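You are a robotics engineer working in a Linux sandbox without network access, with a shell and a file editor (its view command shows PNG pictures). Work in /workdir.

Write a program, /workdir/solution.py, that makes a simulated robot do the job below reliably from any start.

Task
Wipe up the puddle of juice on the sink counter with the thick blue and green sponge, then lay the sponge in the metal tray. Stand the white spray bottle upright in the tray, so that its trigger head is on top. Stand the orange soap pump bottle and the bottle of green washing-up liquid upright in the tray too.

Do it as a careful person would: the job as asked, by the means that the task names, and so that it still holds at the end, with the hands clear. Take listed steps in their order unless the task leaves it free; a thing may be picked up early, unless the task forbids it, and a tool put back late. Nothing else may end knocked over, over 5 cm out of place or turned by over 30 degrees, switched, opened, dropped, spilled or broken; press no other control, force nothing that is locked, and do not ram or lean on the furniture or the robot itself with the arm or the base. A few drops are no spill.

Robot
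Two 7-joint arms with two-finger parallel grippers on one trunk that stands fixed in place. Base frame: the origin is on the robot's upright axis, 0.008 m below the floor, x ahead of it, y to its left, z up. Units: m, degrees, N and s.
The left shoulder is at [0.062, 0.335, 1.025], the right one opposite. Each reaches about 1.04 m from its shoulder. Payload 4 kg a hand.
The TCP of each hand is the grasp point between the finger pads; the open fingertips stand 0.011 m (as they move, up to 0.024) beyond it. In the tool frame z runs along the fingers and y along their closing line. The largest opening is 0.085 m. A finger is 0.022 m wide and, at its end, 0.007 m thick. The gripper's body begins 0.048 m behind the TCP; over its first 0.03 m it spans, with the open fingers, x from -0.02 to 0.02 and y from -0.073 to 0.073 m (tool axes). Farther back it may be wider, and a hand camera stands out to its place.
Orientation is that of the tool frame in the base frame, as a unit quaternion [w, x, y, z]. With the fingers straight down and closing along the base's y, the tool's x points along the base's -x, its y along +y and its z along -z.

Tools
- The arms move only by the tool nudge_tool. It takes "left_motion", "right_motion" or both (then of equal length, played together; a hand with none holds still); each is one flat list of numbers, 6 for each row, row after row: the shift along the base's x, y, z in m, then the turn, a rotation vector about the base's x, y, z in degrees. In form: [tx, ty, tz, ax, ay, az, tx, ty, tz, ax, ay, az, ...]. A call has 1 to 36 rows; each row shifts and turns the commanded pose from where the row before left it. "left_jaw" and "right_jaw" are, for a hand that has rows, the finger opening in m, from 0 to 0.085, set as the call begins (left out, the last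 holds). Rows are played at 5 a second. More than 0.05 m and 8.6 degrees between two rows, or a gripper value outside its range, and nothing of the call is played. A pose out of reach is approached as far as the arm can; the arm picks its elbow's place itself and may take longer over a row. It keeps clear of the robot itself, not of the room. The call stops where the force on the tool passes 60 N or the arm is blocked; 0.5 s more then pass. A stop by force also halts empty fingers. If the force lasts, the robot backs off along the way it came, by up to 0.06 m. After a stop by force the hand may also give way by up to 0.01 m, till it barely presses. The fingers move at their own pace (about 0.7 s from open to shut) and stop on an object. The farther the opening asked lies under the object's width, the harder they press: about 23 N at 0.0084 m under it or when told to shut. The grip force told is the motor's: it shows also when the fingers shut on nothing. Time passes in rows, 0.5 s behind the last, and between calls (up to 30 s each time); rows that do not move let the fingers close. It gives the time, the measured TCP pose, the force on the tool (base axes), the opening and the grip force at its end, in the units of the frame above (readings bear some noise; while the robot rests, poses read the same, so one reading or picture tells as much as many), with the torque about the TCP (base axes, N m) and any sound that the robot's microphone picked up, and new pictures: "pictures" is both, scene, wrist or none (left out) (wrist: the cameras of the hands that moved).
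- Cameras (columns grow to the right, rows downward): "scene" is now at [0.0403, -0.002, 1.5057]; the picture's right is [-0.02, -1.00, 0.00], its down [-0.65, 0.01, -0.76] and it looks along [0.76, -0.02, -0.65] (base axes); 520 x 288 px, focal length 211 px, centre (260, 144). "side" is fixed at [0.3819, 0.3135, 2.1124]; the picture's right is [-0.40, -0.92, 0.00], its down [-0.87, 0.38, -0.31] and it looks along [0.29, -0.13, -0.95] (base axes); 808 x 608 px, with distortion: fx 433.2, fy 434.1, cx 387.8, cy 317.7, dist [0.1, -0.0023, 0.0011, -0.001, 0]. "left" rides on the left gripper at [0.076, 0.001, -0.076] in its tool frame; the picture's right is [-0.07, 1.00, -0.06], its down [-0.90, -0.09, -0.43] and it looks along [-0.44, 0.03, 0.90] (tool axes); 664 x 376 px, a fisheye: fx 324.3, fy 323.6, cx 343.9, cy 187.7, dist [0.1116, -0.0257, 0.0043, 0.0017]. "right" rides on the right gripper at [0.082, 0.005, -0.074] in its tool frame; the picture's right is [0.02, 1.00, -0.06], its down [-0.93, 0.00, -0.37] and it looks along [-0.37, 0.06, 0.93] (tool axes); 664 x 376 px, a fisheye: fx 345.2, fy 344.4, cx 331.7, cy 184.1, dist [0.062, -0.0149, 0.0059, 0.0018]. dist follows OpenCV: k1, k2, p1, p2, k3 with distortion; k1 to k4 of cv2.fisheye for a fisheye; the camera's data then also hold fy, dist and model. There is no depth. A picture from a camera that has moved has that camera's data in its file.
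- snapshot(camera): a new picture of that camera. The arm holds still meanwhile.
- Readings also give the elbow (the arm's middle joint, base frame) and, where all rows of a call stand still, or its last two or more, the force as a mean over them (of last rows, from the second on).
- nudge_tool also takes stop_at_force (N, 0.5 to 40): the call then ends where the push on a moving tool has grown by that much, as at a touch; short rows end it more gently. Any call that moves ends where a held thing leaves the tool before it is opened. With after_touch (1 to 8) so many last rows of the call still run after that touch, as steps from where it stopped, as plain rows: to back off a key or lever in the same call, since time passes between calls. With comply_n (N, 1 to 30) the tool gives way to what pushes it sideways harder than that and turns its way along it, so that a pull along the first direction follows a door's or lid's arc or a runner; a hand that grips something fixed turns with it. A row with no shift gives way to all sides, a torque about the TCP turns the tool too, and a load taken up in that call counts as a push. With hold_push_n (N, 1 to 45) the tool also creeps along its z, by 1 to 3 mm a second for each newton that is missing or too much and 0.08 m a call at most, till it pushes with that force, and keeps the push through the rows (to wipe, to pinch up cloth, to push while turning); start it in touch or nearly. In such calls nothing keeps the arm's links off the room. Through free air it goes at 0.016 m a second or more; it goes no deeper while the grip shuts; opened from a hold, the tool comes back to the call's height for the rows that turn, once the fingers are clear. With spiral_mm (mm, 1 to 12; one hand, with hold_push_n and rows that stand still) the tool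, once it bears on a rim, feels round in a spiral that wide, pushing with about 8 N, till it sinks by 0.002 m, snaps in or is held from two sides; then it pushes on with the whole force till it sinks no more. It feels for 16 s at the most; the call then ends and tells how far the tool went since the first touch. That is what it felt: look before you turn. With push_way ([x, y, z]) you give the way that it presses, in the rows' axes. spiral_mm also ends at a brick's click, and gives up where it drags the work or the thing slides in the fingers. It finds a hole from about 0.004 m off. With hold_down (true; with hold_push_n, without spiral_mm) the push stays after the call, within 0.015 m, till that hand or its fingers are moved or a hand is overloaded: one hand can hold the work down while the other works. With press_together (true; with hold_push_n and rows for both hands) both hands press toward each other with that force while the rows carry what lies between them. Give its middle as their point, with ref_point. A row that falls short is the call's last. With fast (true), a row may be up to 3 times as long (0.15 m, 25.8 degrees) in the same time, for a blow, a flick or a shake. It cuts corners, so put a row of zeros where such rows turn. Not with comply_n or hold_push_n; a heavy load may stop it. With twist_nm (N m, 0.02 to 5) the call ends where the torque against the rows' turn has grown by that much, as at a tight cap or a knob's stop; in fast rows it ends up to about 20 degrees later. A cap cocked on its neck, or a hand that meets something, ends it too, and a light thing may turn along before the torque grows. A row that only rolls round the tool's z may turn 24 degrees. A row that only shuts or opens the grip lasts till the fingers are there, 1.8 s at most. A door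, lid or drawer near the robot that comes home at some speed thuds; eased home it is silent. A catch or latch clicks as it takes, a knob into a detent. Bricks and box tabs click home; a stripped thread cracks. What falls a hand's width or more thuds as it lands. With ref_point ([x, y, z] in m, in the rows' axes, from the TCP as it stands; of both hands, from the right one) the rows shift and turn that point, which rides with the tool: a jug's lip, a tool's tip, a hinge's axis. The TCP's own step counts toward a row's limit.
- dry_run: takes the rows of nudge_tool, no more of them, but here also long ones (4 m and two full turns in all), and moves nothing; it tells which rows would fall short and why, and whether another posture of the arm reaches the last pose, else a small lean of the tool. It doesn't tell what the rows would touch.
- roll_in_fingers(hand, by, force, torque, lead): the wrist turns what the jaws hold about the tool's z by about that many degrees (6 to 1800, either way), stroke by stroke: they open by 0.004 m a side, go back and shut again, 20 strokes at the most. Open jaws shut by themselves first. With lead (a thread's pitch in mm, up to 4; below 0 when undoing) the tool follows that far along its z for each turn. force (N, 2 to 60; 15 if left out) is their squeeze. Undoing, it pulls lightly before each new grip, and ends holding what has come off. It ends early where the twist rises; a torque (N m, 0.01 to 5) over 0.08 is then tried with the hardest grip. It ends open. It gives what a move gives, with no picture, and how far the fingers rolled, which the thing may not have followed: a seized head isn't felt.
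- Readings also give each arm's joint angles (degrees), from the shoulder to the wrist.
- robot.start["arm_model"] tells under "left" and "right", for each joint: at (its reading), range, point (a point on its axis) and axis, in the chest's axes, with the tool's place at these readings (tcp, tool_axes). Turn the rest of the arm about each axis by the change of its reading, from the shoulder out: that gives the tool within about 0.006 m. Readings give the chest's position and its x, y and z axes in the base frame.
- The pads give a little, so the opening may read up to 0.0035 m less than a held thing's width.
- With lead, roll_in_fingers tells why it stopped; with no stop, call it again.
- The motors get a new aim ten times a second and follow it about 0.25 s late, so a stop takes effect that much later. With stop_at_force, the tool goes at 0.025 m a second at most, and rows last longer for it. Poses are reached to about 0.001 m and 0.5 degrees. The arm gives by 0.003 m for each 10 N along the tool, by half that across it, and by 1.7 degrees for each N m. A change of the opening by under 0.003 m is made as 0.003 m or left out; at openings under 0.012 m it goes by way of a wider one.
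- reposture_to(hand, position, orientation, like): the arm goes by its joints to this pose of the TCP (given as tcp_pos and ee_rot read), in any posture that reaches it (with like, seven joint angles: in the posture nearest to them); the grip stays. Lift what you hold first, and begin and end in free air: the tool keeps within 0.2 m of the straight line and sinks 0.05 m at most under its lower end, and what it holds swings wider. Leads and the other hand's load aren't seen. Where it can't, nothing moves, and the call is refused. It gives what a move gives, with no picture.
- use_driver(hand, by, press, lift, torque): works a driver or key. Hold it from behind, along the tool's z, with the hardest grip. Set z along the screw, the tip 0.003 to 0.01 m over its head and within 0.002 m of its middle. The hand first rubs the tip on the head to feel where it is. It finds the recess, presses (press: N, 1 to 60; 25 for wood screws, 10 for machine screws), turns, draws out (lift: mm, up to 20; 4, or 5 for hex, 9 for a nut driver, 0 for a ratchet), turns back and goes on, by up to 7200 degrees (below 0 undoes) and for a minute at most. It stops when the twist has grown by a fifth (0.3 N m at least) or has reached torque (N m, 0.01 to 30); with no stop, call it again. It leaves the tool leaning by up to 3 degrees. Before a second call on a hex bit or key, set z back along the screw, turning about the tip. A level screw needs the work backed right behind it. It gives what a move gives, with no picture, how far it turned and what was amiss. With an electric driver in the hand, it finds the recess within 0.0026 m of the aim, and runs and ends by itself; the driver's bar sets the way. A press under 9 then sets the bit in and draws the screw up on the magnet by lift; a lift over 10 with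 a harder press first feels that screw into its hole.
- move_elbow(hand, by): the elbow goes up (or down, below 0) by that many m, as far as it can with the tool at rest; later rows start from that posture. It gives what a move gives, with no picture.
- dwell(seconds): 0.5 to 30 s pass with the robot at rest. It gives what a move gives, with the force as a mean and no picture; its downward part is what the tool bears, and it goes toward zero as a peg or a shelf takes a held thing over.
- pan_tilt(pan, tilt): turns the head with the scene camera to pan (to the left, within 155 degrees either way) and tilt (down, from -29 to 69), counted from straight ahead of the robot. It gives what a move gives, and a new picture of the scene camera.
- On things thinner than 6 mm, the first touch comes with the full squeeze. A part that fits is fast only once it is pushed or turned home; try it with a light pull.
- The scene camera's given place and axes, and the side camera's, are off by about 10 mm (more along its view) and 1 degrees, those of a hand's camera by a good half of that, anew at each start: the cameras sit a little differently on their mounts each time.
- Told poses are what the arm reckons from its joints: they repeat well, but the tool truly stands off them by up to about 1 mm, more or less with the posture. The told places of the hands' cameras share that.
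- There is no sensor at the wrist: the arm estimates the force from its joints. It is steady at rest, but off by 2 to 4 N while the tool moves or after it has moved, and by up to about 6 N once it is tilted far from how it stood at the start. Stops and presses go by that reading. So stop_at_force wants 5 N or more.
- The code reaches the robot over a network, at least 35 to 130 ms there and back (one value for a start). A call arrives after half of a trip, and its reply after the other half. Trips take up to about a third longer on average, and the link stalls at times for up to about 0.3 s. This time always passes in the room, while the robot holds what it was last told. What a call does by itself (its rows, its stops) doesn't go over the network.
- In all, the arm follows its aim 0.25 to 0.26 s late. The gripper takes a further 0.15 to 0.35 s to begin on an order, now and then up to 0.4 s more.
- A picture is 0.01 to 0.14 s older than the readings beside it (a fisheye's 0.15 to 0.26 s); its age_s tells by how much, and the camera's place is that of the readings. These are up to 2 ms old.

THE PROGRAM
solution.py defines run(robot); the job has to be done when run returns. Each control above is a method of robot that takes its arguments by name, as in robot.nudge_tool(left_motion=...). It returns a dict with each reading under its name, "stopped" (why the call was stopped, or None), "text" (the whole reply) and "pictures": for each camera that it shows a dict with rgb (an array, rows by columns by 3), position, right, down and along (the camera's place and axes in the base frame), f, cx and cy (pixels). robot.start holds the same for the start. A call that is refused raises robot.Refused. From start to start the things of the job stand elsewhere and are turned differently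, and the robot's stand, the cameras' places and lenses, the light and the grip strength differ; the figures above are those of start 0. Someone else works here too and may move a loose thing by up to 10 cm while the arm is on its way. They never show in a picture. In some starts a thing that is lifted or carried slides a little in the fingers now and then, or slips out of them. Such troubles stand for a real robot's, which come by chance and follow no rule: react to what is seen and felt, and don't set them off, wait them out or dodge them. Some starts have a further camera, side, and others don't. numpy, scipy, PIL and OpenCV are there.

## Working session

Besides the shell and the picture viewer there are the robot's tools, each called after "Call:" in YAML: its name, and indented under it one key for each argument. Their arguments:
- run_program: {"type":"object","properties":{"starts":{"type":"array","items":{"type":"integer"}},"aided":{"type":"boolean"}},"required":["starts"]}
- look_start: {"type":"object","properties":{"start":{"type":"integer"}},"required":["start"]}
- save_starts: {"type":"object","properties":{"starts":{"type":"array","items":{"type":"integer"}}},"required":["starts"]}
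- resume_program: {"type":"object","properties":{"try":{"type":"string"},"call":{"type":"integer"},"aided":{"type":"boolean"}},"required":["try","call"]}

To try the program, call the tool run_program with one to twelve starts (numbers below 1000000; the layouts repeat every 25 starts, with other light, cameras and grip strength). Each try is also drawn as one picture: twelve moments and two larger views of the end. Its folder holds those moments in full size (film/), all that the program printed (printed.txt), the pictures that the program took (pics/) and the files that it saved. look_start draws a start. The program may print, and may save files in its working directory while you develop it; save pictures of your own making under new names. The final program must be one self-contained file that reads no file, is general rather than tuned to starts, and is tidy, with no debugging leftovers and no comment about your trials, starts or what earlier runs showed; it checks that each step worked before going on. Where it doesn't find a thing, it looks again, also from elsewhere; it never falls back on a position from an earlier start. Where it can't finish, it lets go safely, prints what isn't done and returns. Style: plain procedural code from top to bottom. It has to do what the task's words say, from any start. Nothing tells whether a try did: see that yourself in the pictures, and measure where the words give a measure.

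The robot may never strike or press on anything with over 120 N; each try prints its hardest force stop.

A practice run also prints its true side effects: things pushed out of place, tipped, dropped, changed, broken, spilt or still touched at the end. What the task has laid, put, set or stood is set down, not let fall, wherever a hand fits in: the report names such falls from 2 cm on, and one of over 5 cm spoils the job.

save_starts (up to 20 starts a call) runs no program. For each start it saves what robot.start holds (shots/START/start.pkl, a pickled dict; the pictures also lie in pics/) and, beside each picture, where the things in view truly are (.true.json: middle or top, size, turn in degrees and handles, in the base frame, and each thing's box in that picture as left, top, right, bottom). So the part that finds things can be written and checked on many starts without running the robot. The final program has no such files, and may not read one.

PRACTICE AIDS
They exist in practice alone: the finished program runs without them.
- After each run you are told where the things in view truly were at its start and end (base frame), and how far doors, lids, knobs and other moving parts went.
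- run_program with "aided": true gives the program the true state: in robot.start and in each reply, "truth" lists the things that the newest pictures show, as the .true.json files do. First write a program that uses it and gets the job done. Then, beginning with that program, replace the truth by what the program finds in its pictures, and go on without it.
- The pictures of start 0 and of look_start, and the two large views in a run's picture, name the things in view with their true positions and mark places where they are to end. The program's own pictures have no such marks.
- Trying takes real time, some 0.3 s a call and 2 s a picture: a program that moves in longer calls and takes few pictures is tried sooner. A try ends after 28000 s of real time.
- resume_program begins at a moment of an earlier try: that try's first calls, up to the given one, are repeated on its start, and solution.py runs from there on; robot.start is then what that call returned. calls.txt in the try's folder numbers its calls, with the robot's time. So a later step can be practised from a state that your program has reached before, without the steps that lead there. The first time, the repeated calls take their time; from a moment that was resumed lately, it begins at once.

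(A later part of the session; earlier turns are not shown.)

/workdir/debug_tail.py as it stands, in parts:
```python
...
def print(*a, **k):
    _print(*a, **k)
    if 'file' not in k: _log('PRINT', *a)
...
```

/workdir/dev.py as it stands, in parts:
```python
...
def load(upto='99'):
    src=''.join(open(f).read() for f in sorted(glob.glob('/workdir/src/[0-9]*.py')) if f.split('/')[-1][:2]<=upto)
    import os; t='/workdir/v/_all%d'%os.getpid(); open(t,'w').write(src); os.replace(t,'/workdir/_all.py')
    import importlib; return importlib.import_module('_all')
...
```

```bash
cd /workdir && cat > chk46.py <<'E'
import numpy as np
D={
70:((.683,-.097,.939,123),(.579,-.04,.947,None,.943),(.685,-.221,1.066,-14,1.062),(.805,-.147,1.0,117,.996),(.716,-.052,1.032,-1,1.028)),
71:((.696,.098,.926,175),(.583,.166,.934,None,.93),(.568,.036,1.052,-52,1.048),(.814,-.005,.986,-23,.982),(.832,.151,1.019,-93,1.015)),
72:((.591,.062,.928,106),(.509,.136,.937,None,.932),(.569,-.075,1.055,-2,1.051),(.694,-.047,.989,-36,.985),(.622,.192,1.022,47,1.017)),
73:((.592,-.038,.938,6),(.5,.003,.946,None,.942),(.506,-.118,1.065,-176,1.06),(.712,-.108,.998,-164,.994),(.691,.033,1.031,66,1.027)),
74:((.687,-.169,.939,-146),(.557,-.183,.947,None,.943),(.632,-.289,1.066,-177,1.061),(.837,-.152,.999,-42,.995),(.728,-.038,1.032,32,1.027)),
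115:((.724,-.095,.928,99),(.648,-.015,.936,None,.932),(.794,-.205,1.055,172,1.051),(.67,-.24,.989,-24,.985),(.767,.026,1.021,-43,1.017)),
2026:((.494,-.377,.924,128),(.465,-.28,.932,None,.929),(.499,-.491,1.051,-12,1.046),(.373,-.339,.985,80,.981),(.606,-.417,1.017,-94,1.013)),
31402:((.667,.1,.937,178),(.566,.151,.945,None,.942),(.56,.03,1.064,-17,1.06),(.785,.024,.998,-98,.994),(.776,.158,1.031,-165,1.027)),
58203:((.61,-.058,.941,134),(.482,-.021,.949,None,.944),(.636,-.203,1.067,164,1.062),(.767,-.101,1.001,-70,.996),(.56,.094,1.034,-126,1.029)),
160904:((.598,.031,.931,96),(.533,.123,.939,None,.935),(.555,-.097,1.058,-16,1.053),(.68,-.073,.991,20,.987),(.649,.155,1.024,37,1.02)),
271805:((.691,-.042,.926,-152),(.55,-.037,.934,None,.929),(.621,-.165,1.052,176,1.047),(.847,-.055,.986,155,.981),(.76,.094,1.019,-95,1.014)),
808056:((.625,-.213,.931,146),(.511,-.2,.94,None,.935),(.671,-.318,1.058,99,1.054),(.753,-.225,.992,6,.988),(.578,-.089,1.025,-40,1.021))}
for s,(t,*th) in D.items():
    a=np.radians(t[3]);R=np.array([[np.cos(a),np.sin(a)],[-np.sin(a),np.cos(a)]])
    print(s,*["%s inside %3.0f mm dz %+.0f |"%(n,1000*(np.array([.18,.13])-abs(R@(np.array(p[:2])-t[:2]))).min(),1000*(p[2]-p[4])) for n,p in zip(("sponge","spray","soap","liquid"),th)])
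E
python3 chk46.py
cat > mba.py <<'E'
import cv2,glob,numpy as np,sys
run=sys.argv[1]
tiles=[]
for d in sorted(glob.glob(f"runs/{run}_start*"),key=lambda d:int(d.split('start')[1])):
    fs=sorted(glob.glob(d+"/pics/*_left.png"))
    first=[f for f in fs if not f.split('/')[-1].startswith('000')][0]
    t=np.hstack([cv2.imread(first),cv2.imread(fs[-1])]);cv2.putText(t,d.split('start')[1],(5,25),0,0.9,(0,255,255),2)
    tiles.append(t)
for k in range((len(tiles)+3)//4):
    cv2.imwrite(f"v/mba_{k}.png",np.vstack(tiles[4*k:4*k+4]))
E
python3 mba.py 046
```

```text
70 sponge inside  74 mm dz +4 | spray inside  64 mm dz +4 | soap inside  55 mm dz +4 | liquid inside  78 mm dz +4 |
71 sponge inside  62 mm dz +4 | spray inside  57 mm dz +4 | soap inside  38 mm dz +4 | liquid inside  49 mm dz +4 |
72 sponge inside  72 mm dz +5 | spray inside  54 mm dz +4 | soap inside  47 mm dz +4 | liquid inside  64 mm dz +5 |
73 sponge inside  80 mm dz +4 | spray inside  59 mm dz +5 | soap inside  48 mm dz +4 | liquid inside  70 mm dz +4 |
74 sponge inside  64 mm dz +4 | spray inside  61 mm dz +5 | soap inside  46 mm dz +4 | liquid inside  44 mm dz +5 |
115 sponge inside  67 mm dz +4 | spray inside  60 mm dz +4 | soap inside  45 mm dz +4 | liquid inside  67 mm dz +4 |
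2026 sponge inside  86 mm dz +3 | spray inside  64 mm dz +5 | soap inside  58 mm dz +4 | liquid inside  66 mm dz +4 |
31402 sponge inside  77 mm dz +3 | spray inside  56 mm dz +4 | soap inside  58 mm dz +4 | liquid inside  68 mm dz +4 |
58203 sponge inside  64 mm dz +5 | spray inside  48 mm dz +5 | soap inside  40 mm dz +5 | liquid inside  36 mm dz +5 |
160904 sponge inside  75 mm dz +4 | spray inside  57 mm dz +5 | soap inside  59 mm dz +4 | liquid inside  62 mm dz +4 |
271805 sponge inside  58 mm dz +5 | spray inside  54 mm dz +5 | soap inside  45 mm dz +5 | liquid inside  42 mm dz +5 |
808056 sponge inside  77 mm dz +5 | spray inside  69 mm dz +4 | soap inside  67 mm dz +4 | liquid inside  53 mm dz +4 |
```

View /workdir/v/mba_0.png

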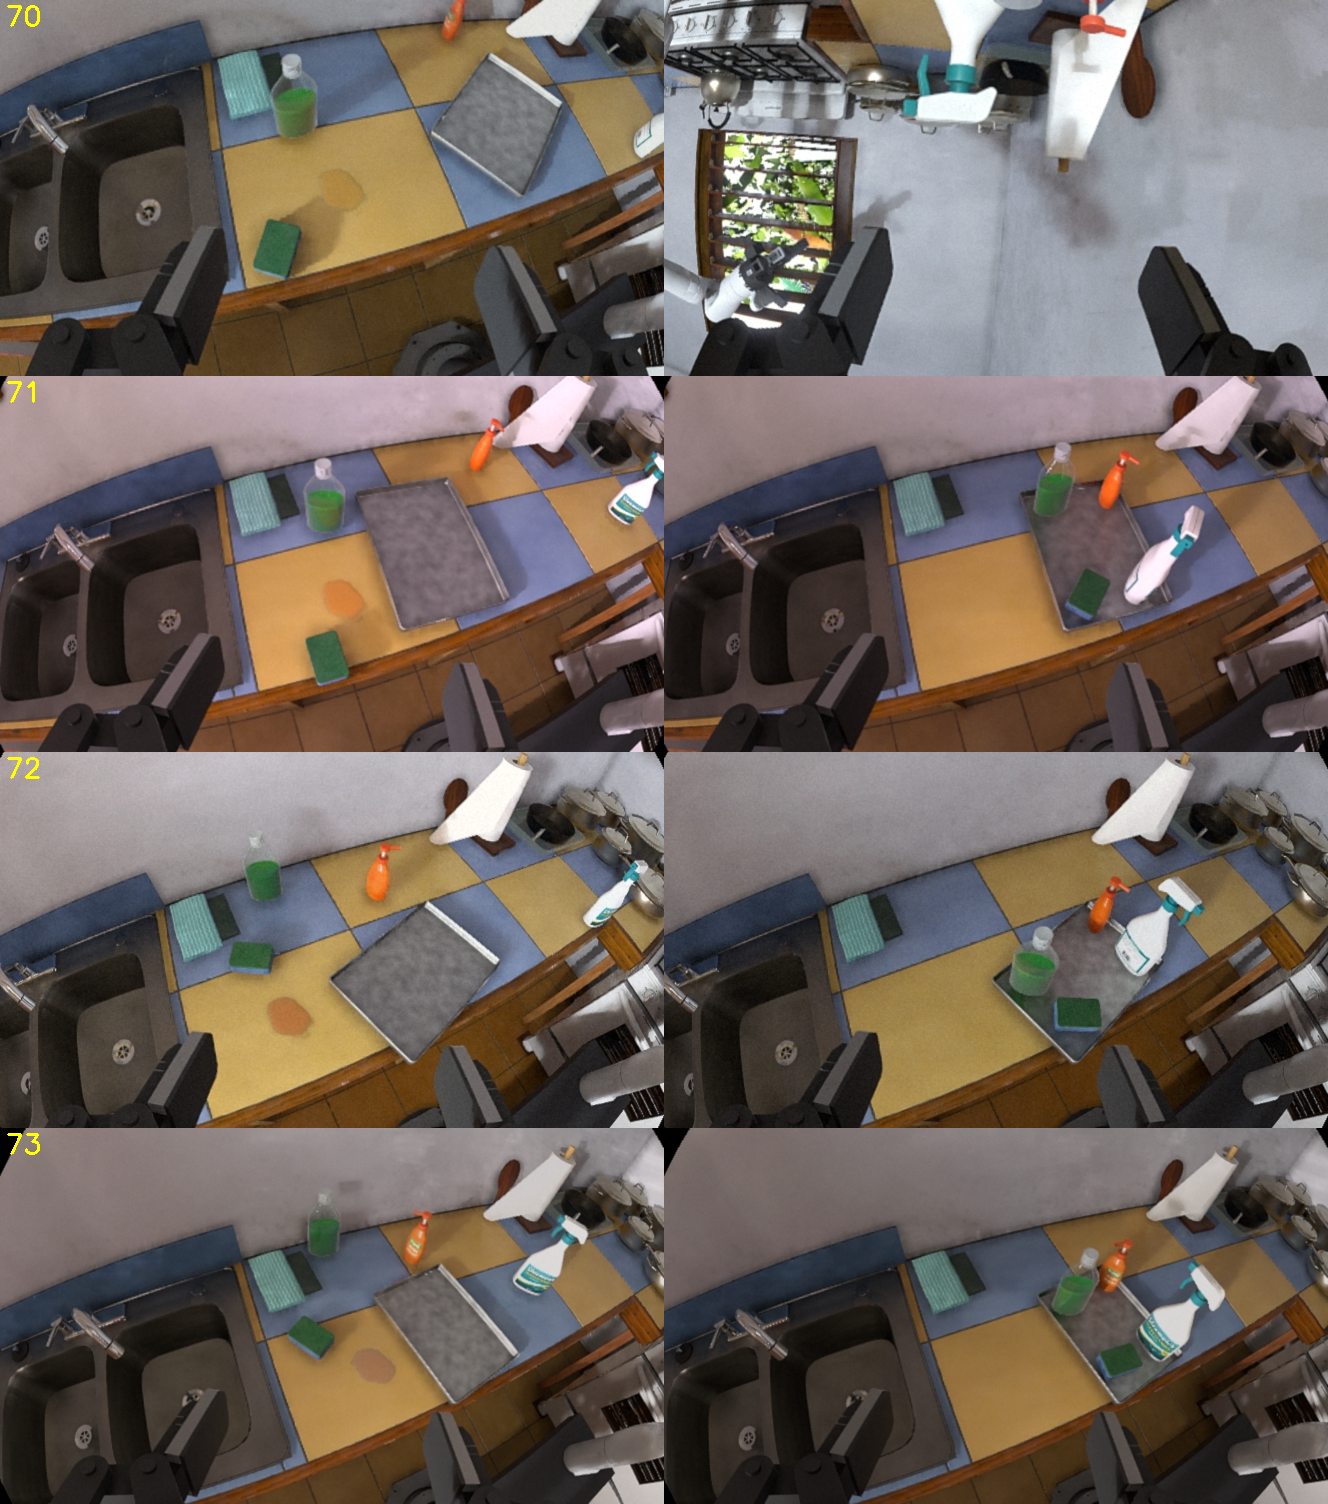

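View /workdir/v/mba_1.png

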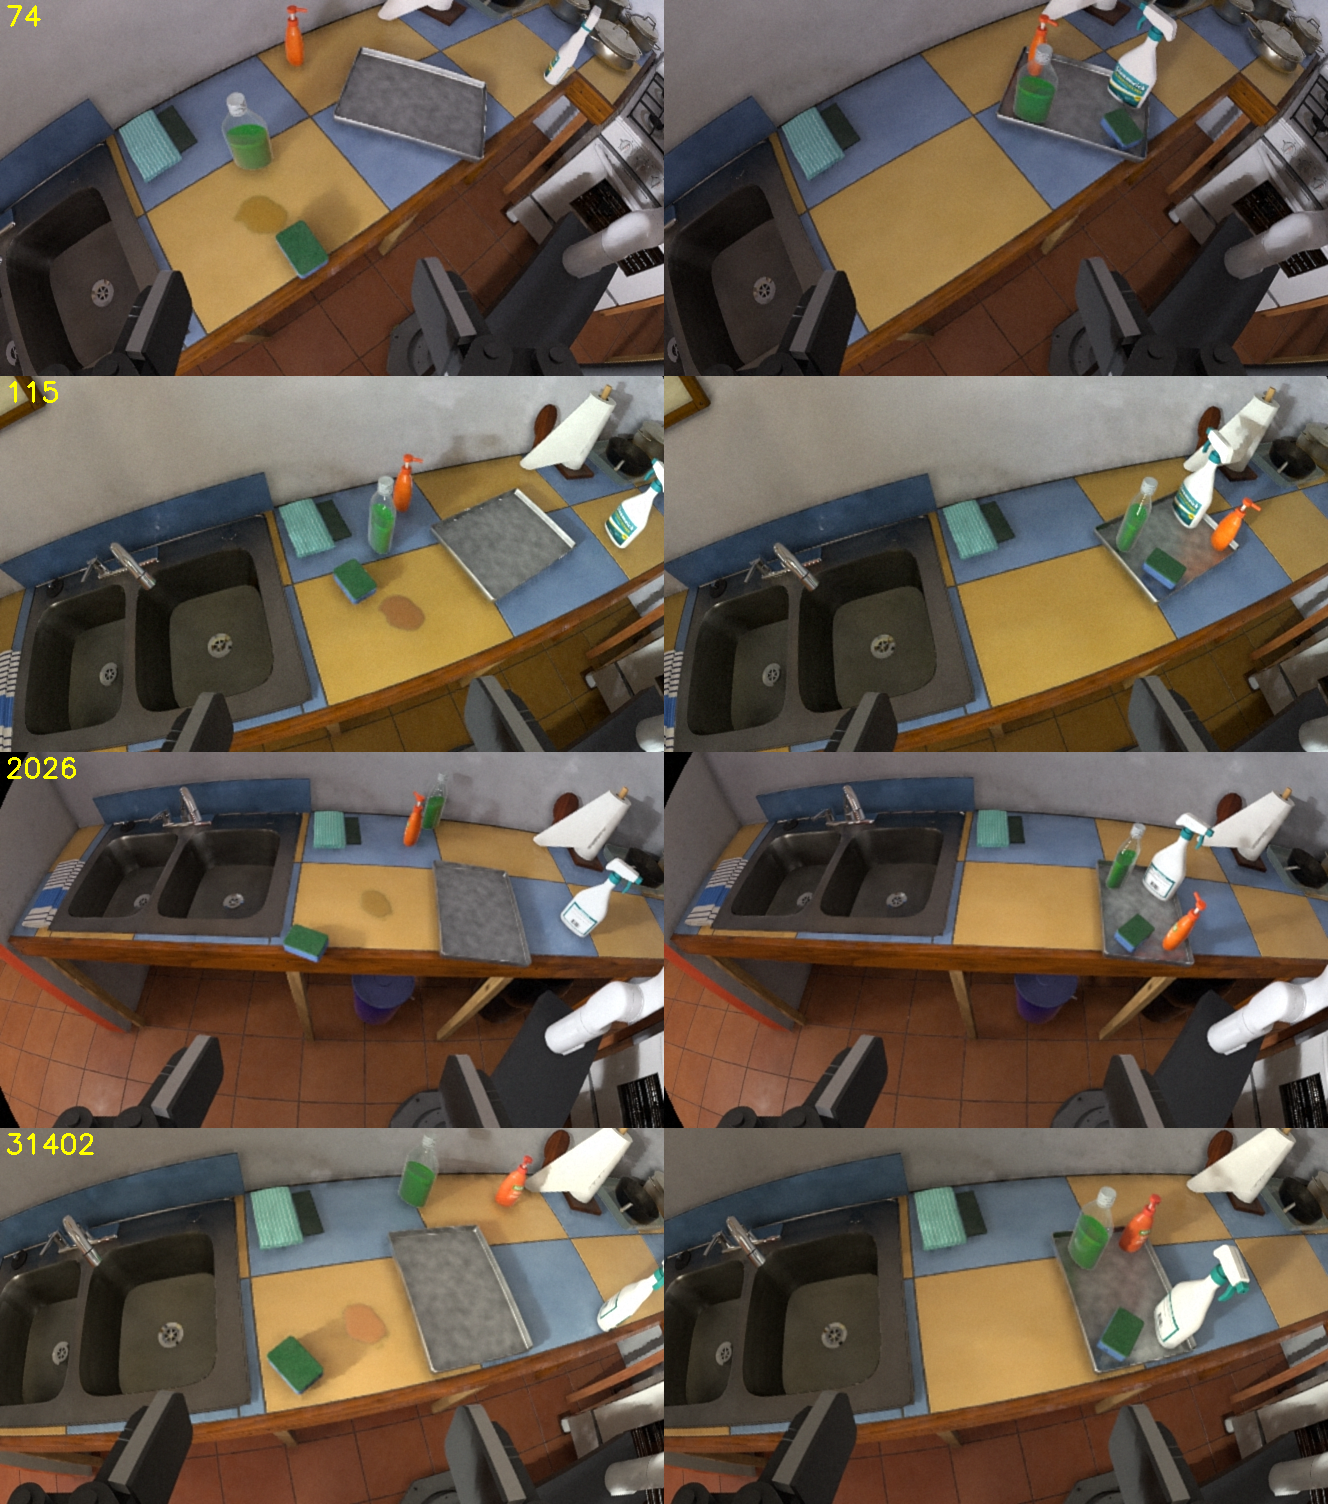

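View /workdir/v/mba_2.png

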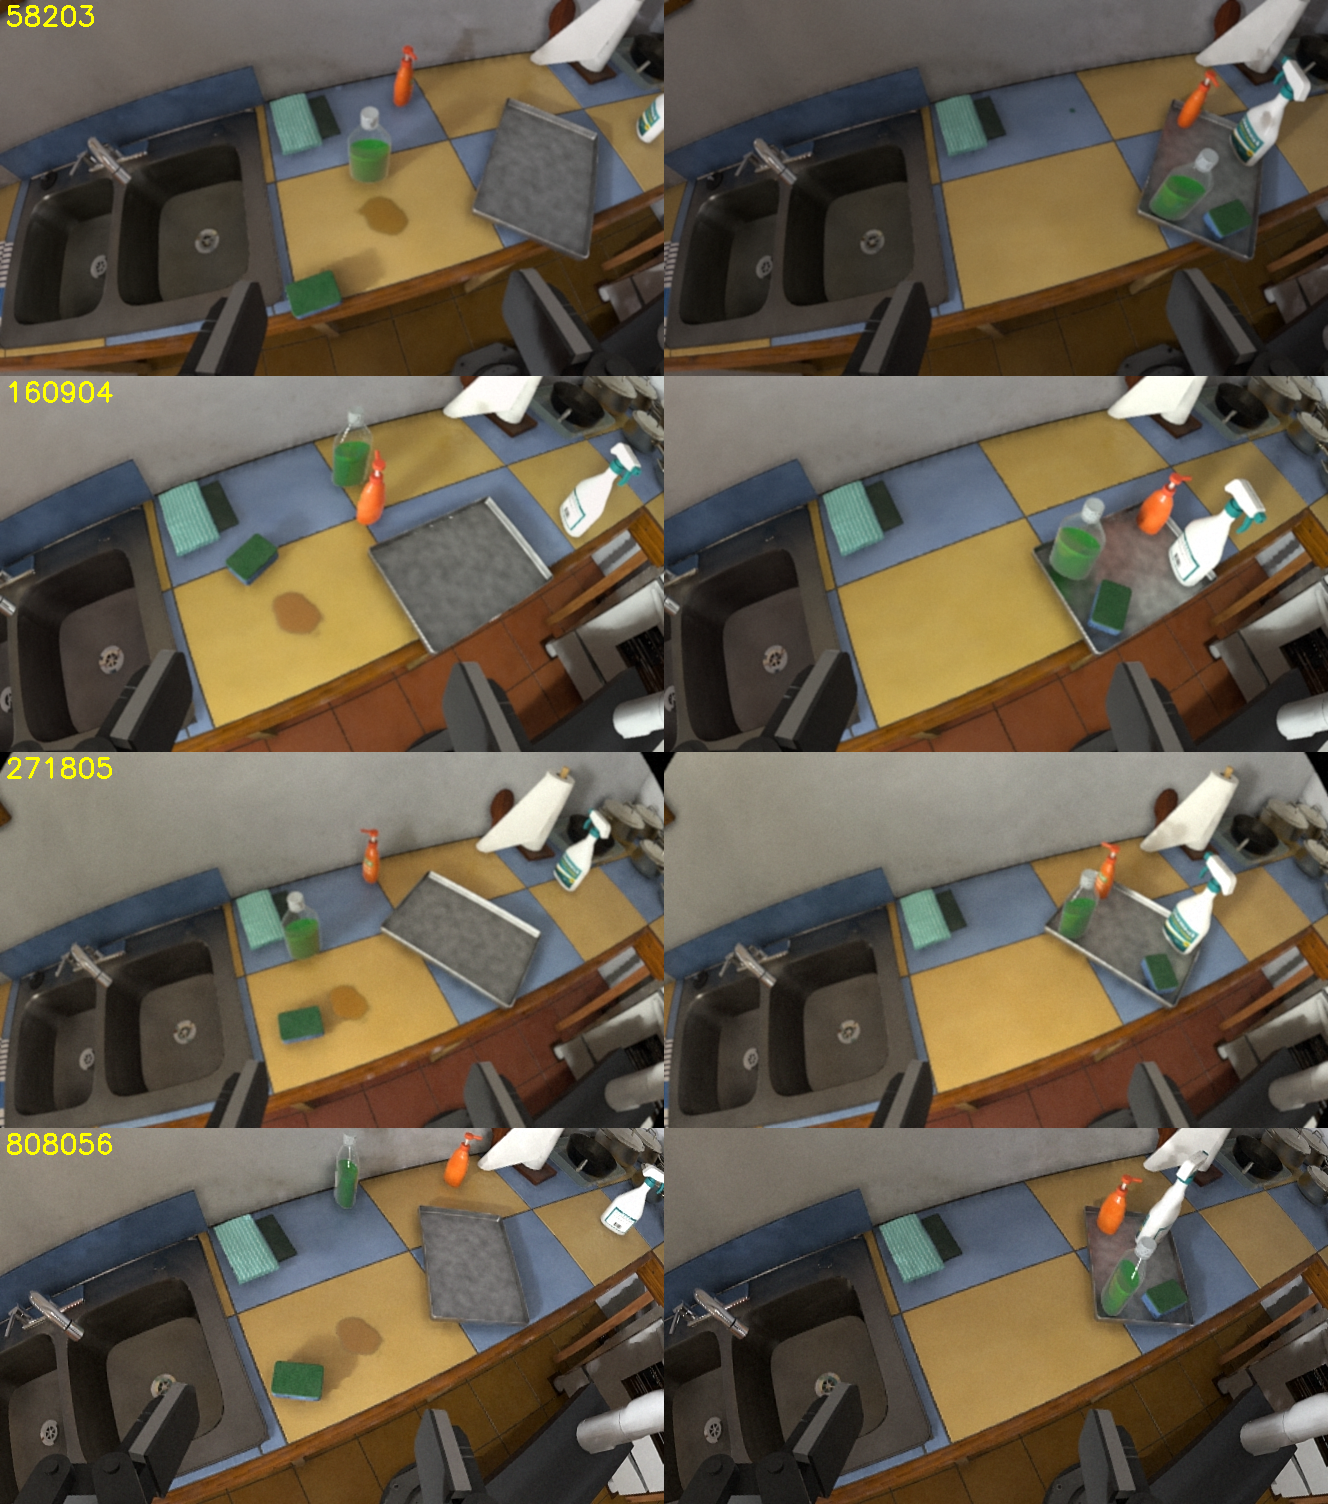

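```bash
cd /workdir && tail -42 runs/046_start70/calls.txt | cut -c1-260; ls runs/046_start70
```

```text
195 243.1 s nudge_tool
196 244.9 s nudge_tool
197 245.0 s snapshot
198 245.0 s snapshot
199 245.2 s snapshot
200 248.2 s nudge_tool
201 248.2 s snapshot
202 248.2 s snapshot
203 248.3 s snapshot
204 251.2 s nudge_tool
205 251.3 s snapshot
206 251.3 s snapshot
207 251.4 s snapshot
208 254.3 s nudge_tool
209 254.3 s snapshot
210 254.4 s snapshot
211 254.4 s snapshot
212 256.0 s nudge_tool
213 256.1 s snapshot
214 256.1 s snapshot
215 256.2 s snapshot
216 259.9 s nudge_tool
217 259.9 s snapshot
218 260.0 s snapshot
219 260.0 s snapshot
220 261.9 s nudge_tool
221 264.9 s nudge_tool
222 265.0 s snapshot
223 265.0 s snapshot
224 265.1 s snapshot
225 266.5 s nudge_tool
226 267.6 s nudge_tool
227 268.8 s nudge_tool
228 270.1 s nudge_tool
229 270.2 s snapshot
230 270.2 s snapshot
231 270.3 s snapshot
232 272.2 s nudge_tool
233 274.5 s nudge_tool
234 274.5 s snapshot
235 274.6 s snapshot
236 274.6 s snapshot
calls.txt
film
film.png
pics
printed.txt
solution.py
```

View /workdir/runs/046_start70/film.png

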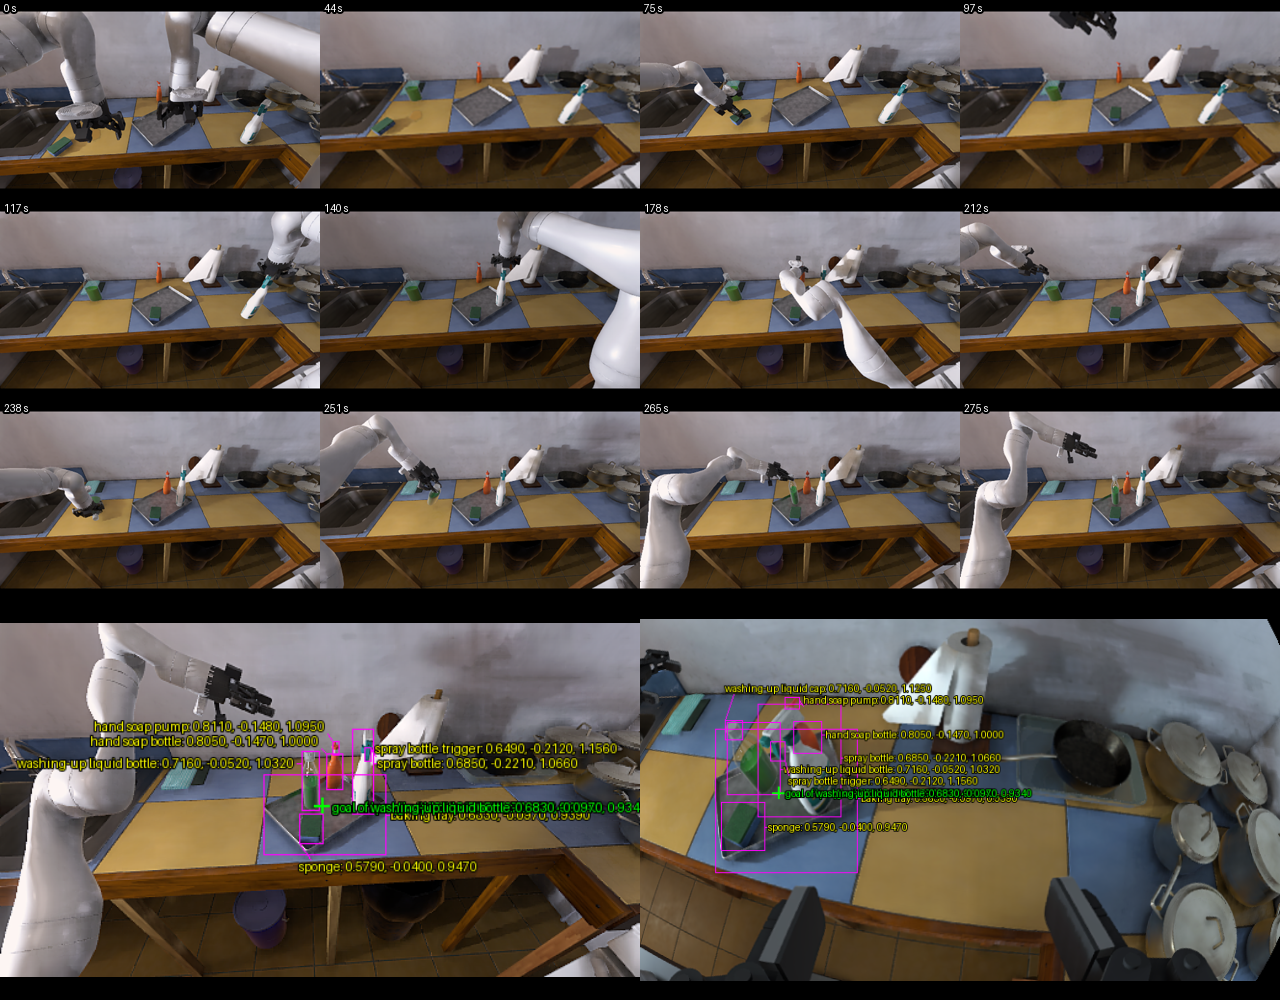

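View /workdir/runs/046_start58203/film.png

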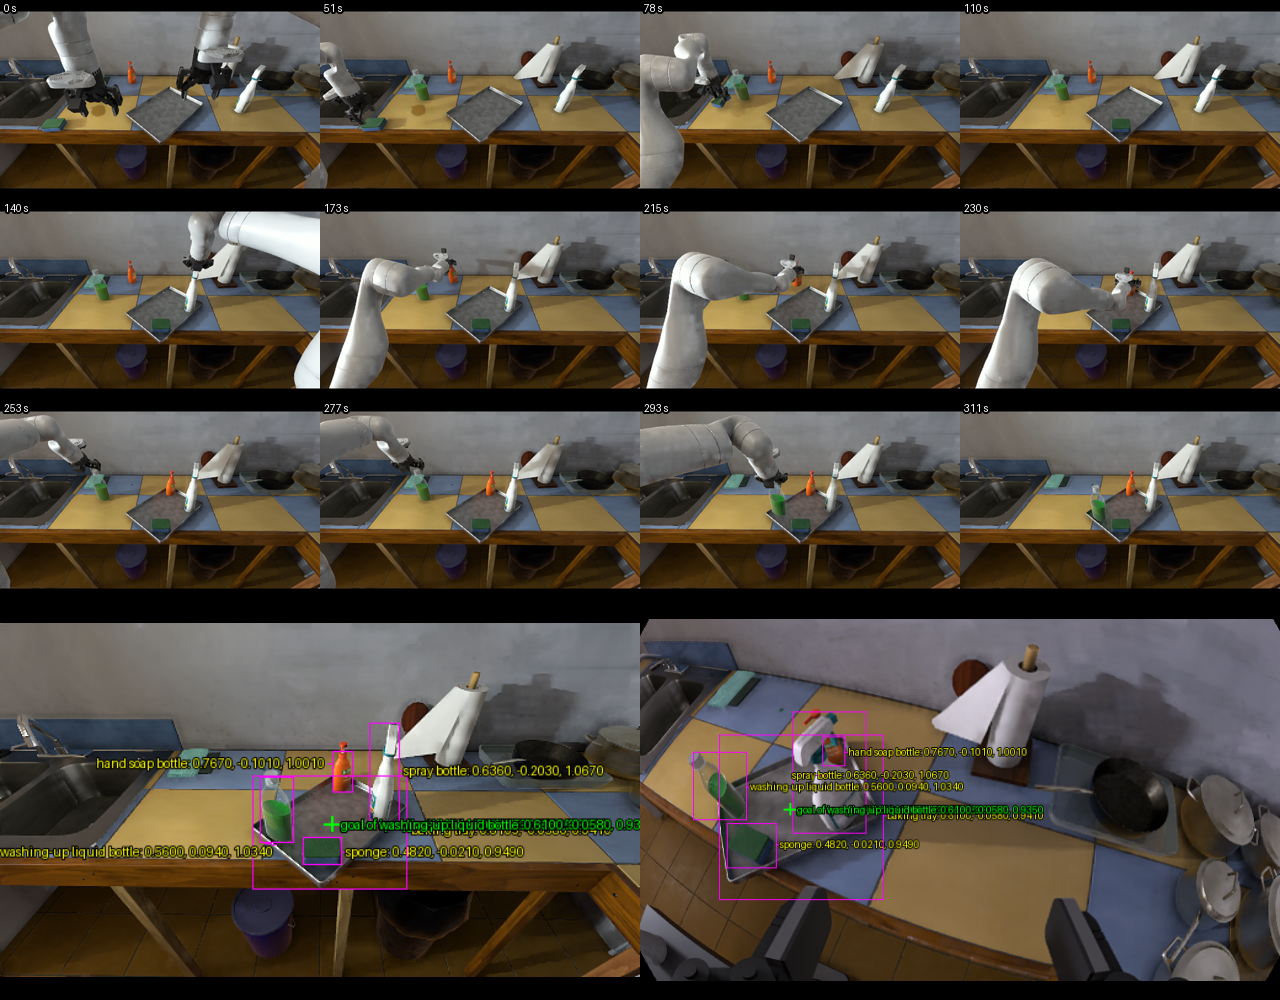

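```bash
cd /workdir && awk '$2>160 && $2<200' runs/046_start58203/calls.txt | grep -v snapshot | tr '\n' ';'; ls runs/046_start58203/pics | grep left.png | tr '\n' ' '; cat pm.py; python3 - <<'E'
import json,glob
for f in sorted(glob.glob('runs/046_start70/pics/*_left.json'))[-3:]:
    d=json.load(open(f)); print(f,{k:d[k] for k in ('position','along','down')})
E
cat > probe70.py <<'E'
def run(robot):
    r = robot.start
    print({k: v for k, v in r.items() if k not in ('pictures', 'arm_model', 'truth', 'text') and not k.startswith('right')})
E
cp probe70.py solution.py
```

```text
125 162.9 s nudge_tool;129 164.8 s nudge_tool;133 166.5 s nudge_tool;134 168.0 s nudge_tool;135 169.8 s nudge_tool;136 172.1 s nudge_tool;143 173.9 s nudge_tool;144 175.5 s nudge_tool;148 177.8 s nudge_tool;149 178.9 s nudge_tool;150 180.5 s nudge_tool;151 181.8 s nudge_tool;155 183.9 s nudge_tool;156 187.2 s nudge_tool;157 190.6 s reposture_to;161 195.7 s reposture_to;162 199.1 s nudge_tool;000_left.png 008_left.png 013_left.png 022_left.png 026_left.png 034_left.png 038_left.png 042_left.png 046_left.png 055_left.png 059_left.png 063_left.png 067_left.png 073_left.png 078_left.png 086_left.png 092_left.png 096_left.png 103_left.png 107_left.png 111_left.png 115_left.png 120_left.png 127_left.png 134_left.png 140_left.png 144_left.png 151_left.png 154_left.png 159_left.png 166_left.png 172_left.png 177_left.png 181_left.png 188_left.png 192_left.png 196_left.png 200_left.png 204_left.png 208_left.png 213_left.png 220_left.png 227_left.png 232_left.png 236_left.png 248_left.png 253_left.png 257_left.png 264_left.png 268_left.png 272_left.png 276_left.png 281_left.png 288_left.png 294_left.png import cv2,glob,sys,numpy as np
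run,lo,hi=sys.argv[1],int(sys.argv[2]),int(sys.argv[3]);cams=sys.argv[4:] or ["left","right"]
ims=[]
for f in sorted(glob.glob(f"runs/{run}/pics/*.png")):
    n,c=f.split('/')[-1][:-4].split('_')
    if lo<=int(n)<=hi and c in cams:
        im=cv2.resize(cv2.imread(f),(664,376));cv2.putText(im,n+c,(5,25),0,0.8,(0,255,255),2);ims.append(im)
if len(ims)%2: ims.append(ims[0]*0)
cv2.imwrite("v/pm.png",np.vstack([np.hstack(ims[i:i+2]) for i in range(0,len(ims),2)]))
runs/046_start70/pics/238_left.json {'position': [0.7005, 0.0784, 1.09], 'along': [0.1075, -0.9935, 0.0383], 'down': [0.103, 0.0494, 0.9935]}
runs/046_start70/pics/245_left.json {'position': [0.6981, 0.101, 1.096], 'along': [0.1075, -0.9935, 0.0383], 'down': [0.1029, 0.0495, 0.9935]}
runs/046_start70/pics/250_left.json {'position': [0.6902, 0.1538, 1.2426], 'along': [0.1111, -0.9931, 0.0375], 'down': [0.098, 0.0484, 0.994]}
```

Call:
resume_program:
  try: "046_start70"
  call: 233

```text
start 70: the program ran to its end; ended at 275 s after 0 calls; force stops 0; side effects: none; picture: runs/047_start70/film.png
truly, at the start (base frame, m): sponge middle [0.547, 0.485, 0.943]; baking tray middle [0.683, -0.097, 0.939], turned 123.0 degrees; spray bottle middle [0.487, -0.573, 1.062], turned -58.0 degrees; hand soap bottle middle [0.983, -0.106, 0.996], turned 145.0 degrees; washing-up liquid bottle middle [0.794, 0.379, 1.028], turned -89.0 degrees
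truly, at the end (base frame, m): sponge middle [0.579, -0.04, 0.947]; baking tray middle [0.683, -0.097, 0.939], turned 123.0 degrees; spray bottle middle [0.685, -0.221, 1.066], turned -14.0 degrees; hand soap bottle middle [0.805, -0.147, 1.0], turned 117.0 degrees; washing-up liquid bottle middle [0.716, -0.052, 1.032], turned -1.0 degrees; washing-up liquid cap middle [0.716, -0.052, 1.125], turned -1.0 degrees; hand soap pump middle [0.811, -0.148, 1.095], slid to -0.0 (shut 0.0, open 0.012); spray bottle trigger middle [0.649, -0.212, 1.156], turned to -0.0 degrees (shut 0.0, open 20.0)
truly, parts that move: spray bottle trigger turns from 0 (shut) to 20 (open) degrees: -0 at the start, -0 to -0 on the way, -0 at the end; hand soap pump slides from 0 (shut) to 12 (open) mm: -0 at the start, -0 to -0 on the way, -0 at the end; hanging paper towel turns from 0 (shut) to 50 (open) degrees: -0 at the start, -0 to -0 on the way, -0 at the end
{'stopped': None, 'clock': 274.5, 'left_tcp_pos': [0.7102, 0.051, 1.2777], 'left_ee_rot': [0.384, 0.563, 0.644, -0.349], 'left_force': [5.6, -2.5, -1.4], 'left_moment': [-0.07, 0.1, -0.8], 'left_width': 0.0851, 'left_grip_force': 0.1, 'left_joint angles': [0.4, 56.5, -3.7, 2.5, -59.3, 98.3, -121.9], 'left_elbow': [0.4101, 0.3331, 1.2579], 'left hand out of reach, approached as far as the arm can': 'row 4 (row 4: joint 4 at its end (1 is at the shoulder); short by 0.041 m and 0.0 degrees)', "left joints allow a turn about the tool's z of": [290.0, -50.0], 'chest position': [0.0002, 0.0, 1.0247], 'chest axes': [[1.0, 0.0, 0.0], [0.0, 1.0, 0.0], [0.0, 0.0, 1.0]], 'head pan, tilt': [-6.9, 40.0]}
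```

Call:
resume_program:
  try: "046_start70"
  call: 232

```text
start 70: the program ran to its end; ended at 272 s after 0 calls; force stops 0; side effects: none; picture: runs/048_start70/film.png
truly, at the start (base frame, m): sponge middle [0.547, 0.485, 0.943]; baking tray middle [0.683, -0.097, 0.939], turned 123.0 degrees; spray bottle middle [0.487, -0.573, 1.062], turned -58.0 degrees; hand soap bottle middle [0.983, -0.106, 0.996], turned 145.0 degrees; washing-up liquid bottle middle [0.794, 0.379, 1.028], turned -89.0 degrees
truly, at the end (base frame, m): sponge middle [0.579, -0.04, 0.947]; baking tray middle [0.683, -0.097, 0.939], turned 123.0 degrees; spray bottle middle [0.685, -0.221, 1.066], turned -14.0 degrees; hand soap bottle middle [0.805, -0.147, 1.0], turned 117.0 degrees; washing-up liquid bottle middle [0.716, -0.052, 1.032], turned -1.0 degrees; washing-up liquid cap middle [0.716, -0.052, 1.125], turned -1.0 degrees; hand soap pump middle [0.811, -0.148, 1.095], slid to -0.0 (shut 0.0, open 0.012); spray bottle trigger middle [0.649, -0.212, 1.156], turned to -0.0 degrees (shut 0.0, open 20.0)
truly, parts that move: spray bottle trigger turns from 0 (shut) to 20 (open) degrees: -0 at the start, -0 to -0 on the way, -0 at the end; hand soap pump slides from 0 (shut) to 12 (open) mm: -0 at the start, -0 to -0 on the way, -0 at the end; hanging paper towel turns from 0 (shut) to 50 (open) degrees: -0 at the start, -0 to -0 on the way, -0 at the end
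{'stopped': None, 'clock': 272.2, 'left_tcp_pos': [0.7116, 0.0511, 1.1589], 'left_ee_rot': [0.381, 0.563, 0.643, -0.352], 'left_force': [4.9, -3.0, -2.8], 'left_moment': [-0.28, 0.1, -0.88], 'left_width': 0.0851, 'left_grip_force': 0.1, 'left_joint angles': [-1.4, 47.3, -5.1, 44.6, -58.8, 81.8, -93.7], 'left_elbow': [0.3691, 0.3431, 1.3099], "left joints allow a turn about the tool's z of": [280.0, -80.0], 'chest position': [0.0002, 0.0, 1.0247], 'chest axes': [[1.0, 0.0, 0.0], [0.0, 1.0, 0.0], [0.0, 0.0, 1.0]], 'head pan, tilt': [-6.9, 40.0]}
```

```bash
cd /workdir && cp solution_final_v6.py solution.py
```

```text
(no output)
```

```bash
cd /workdir && python3 pm.py 046_start58203 134 172 left
```

```text
(no output)
```

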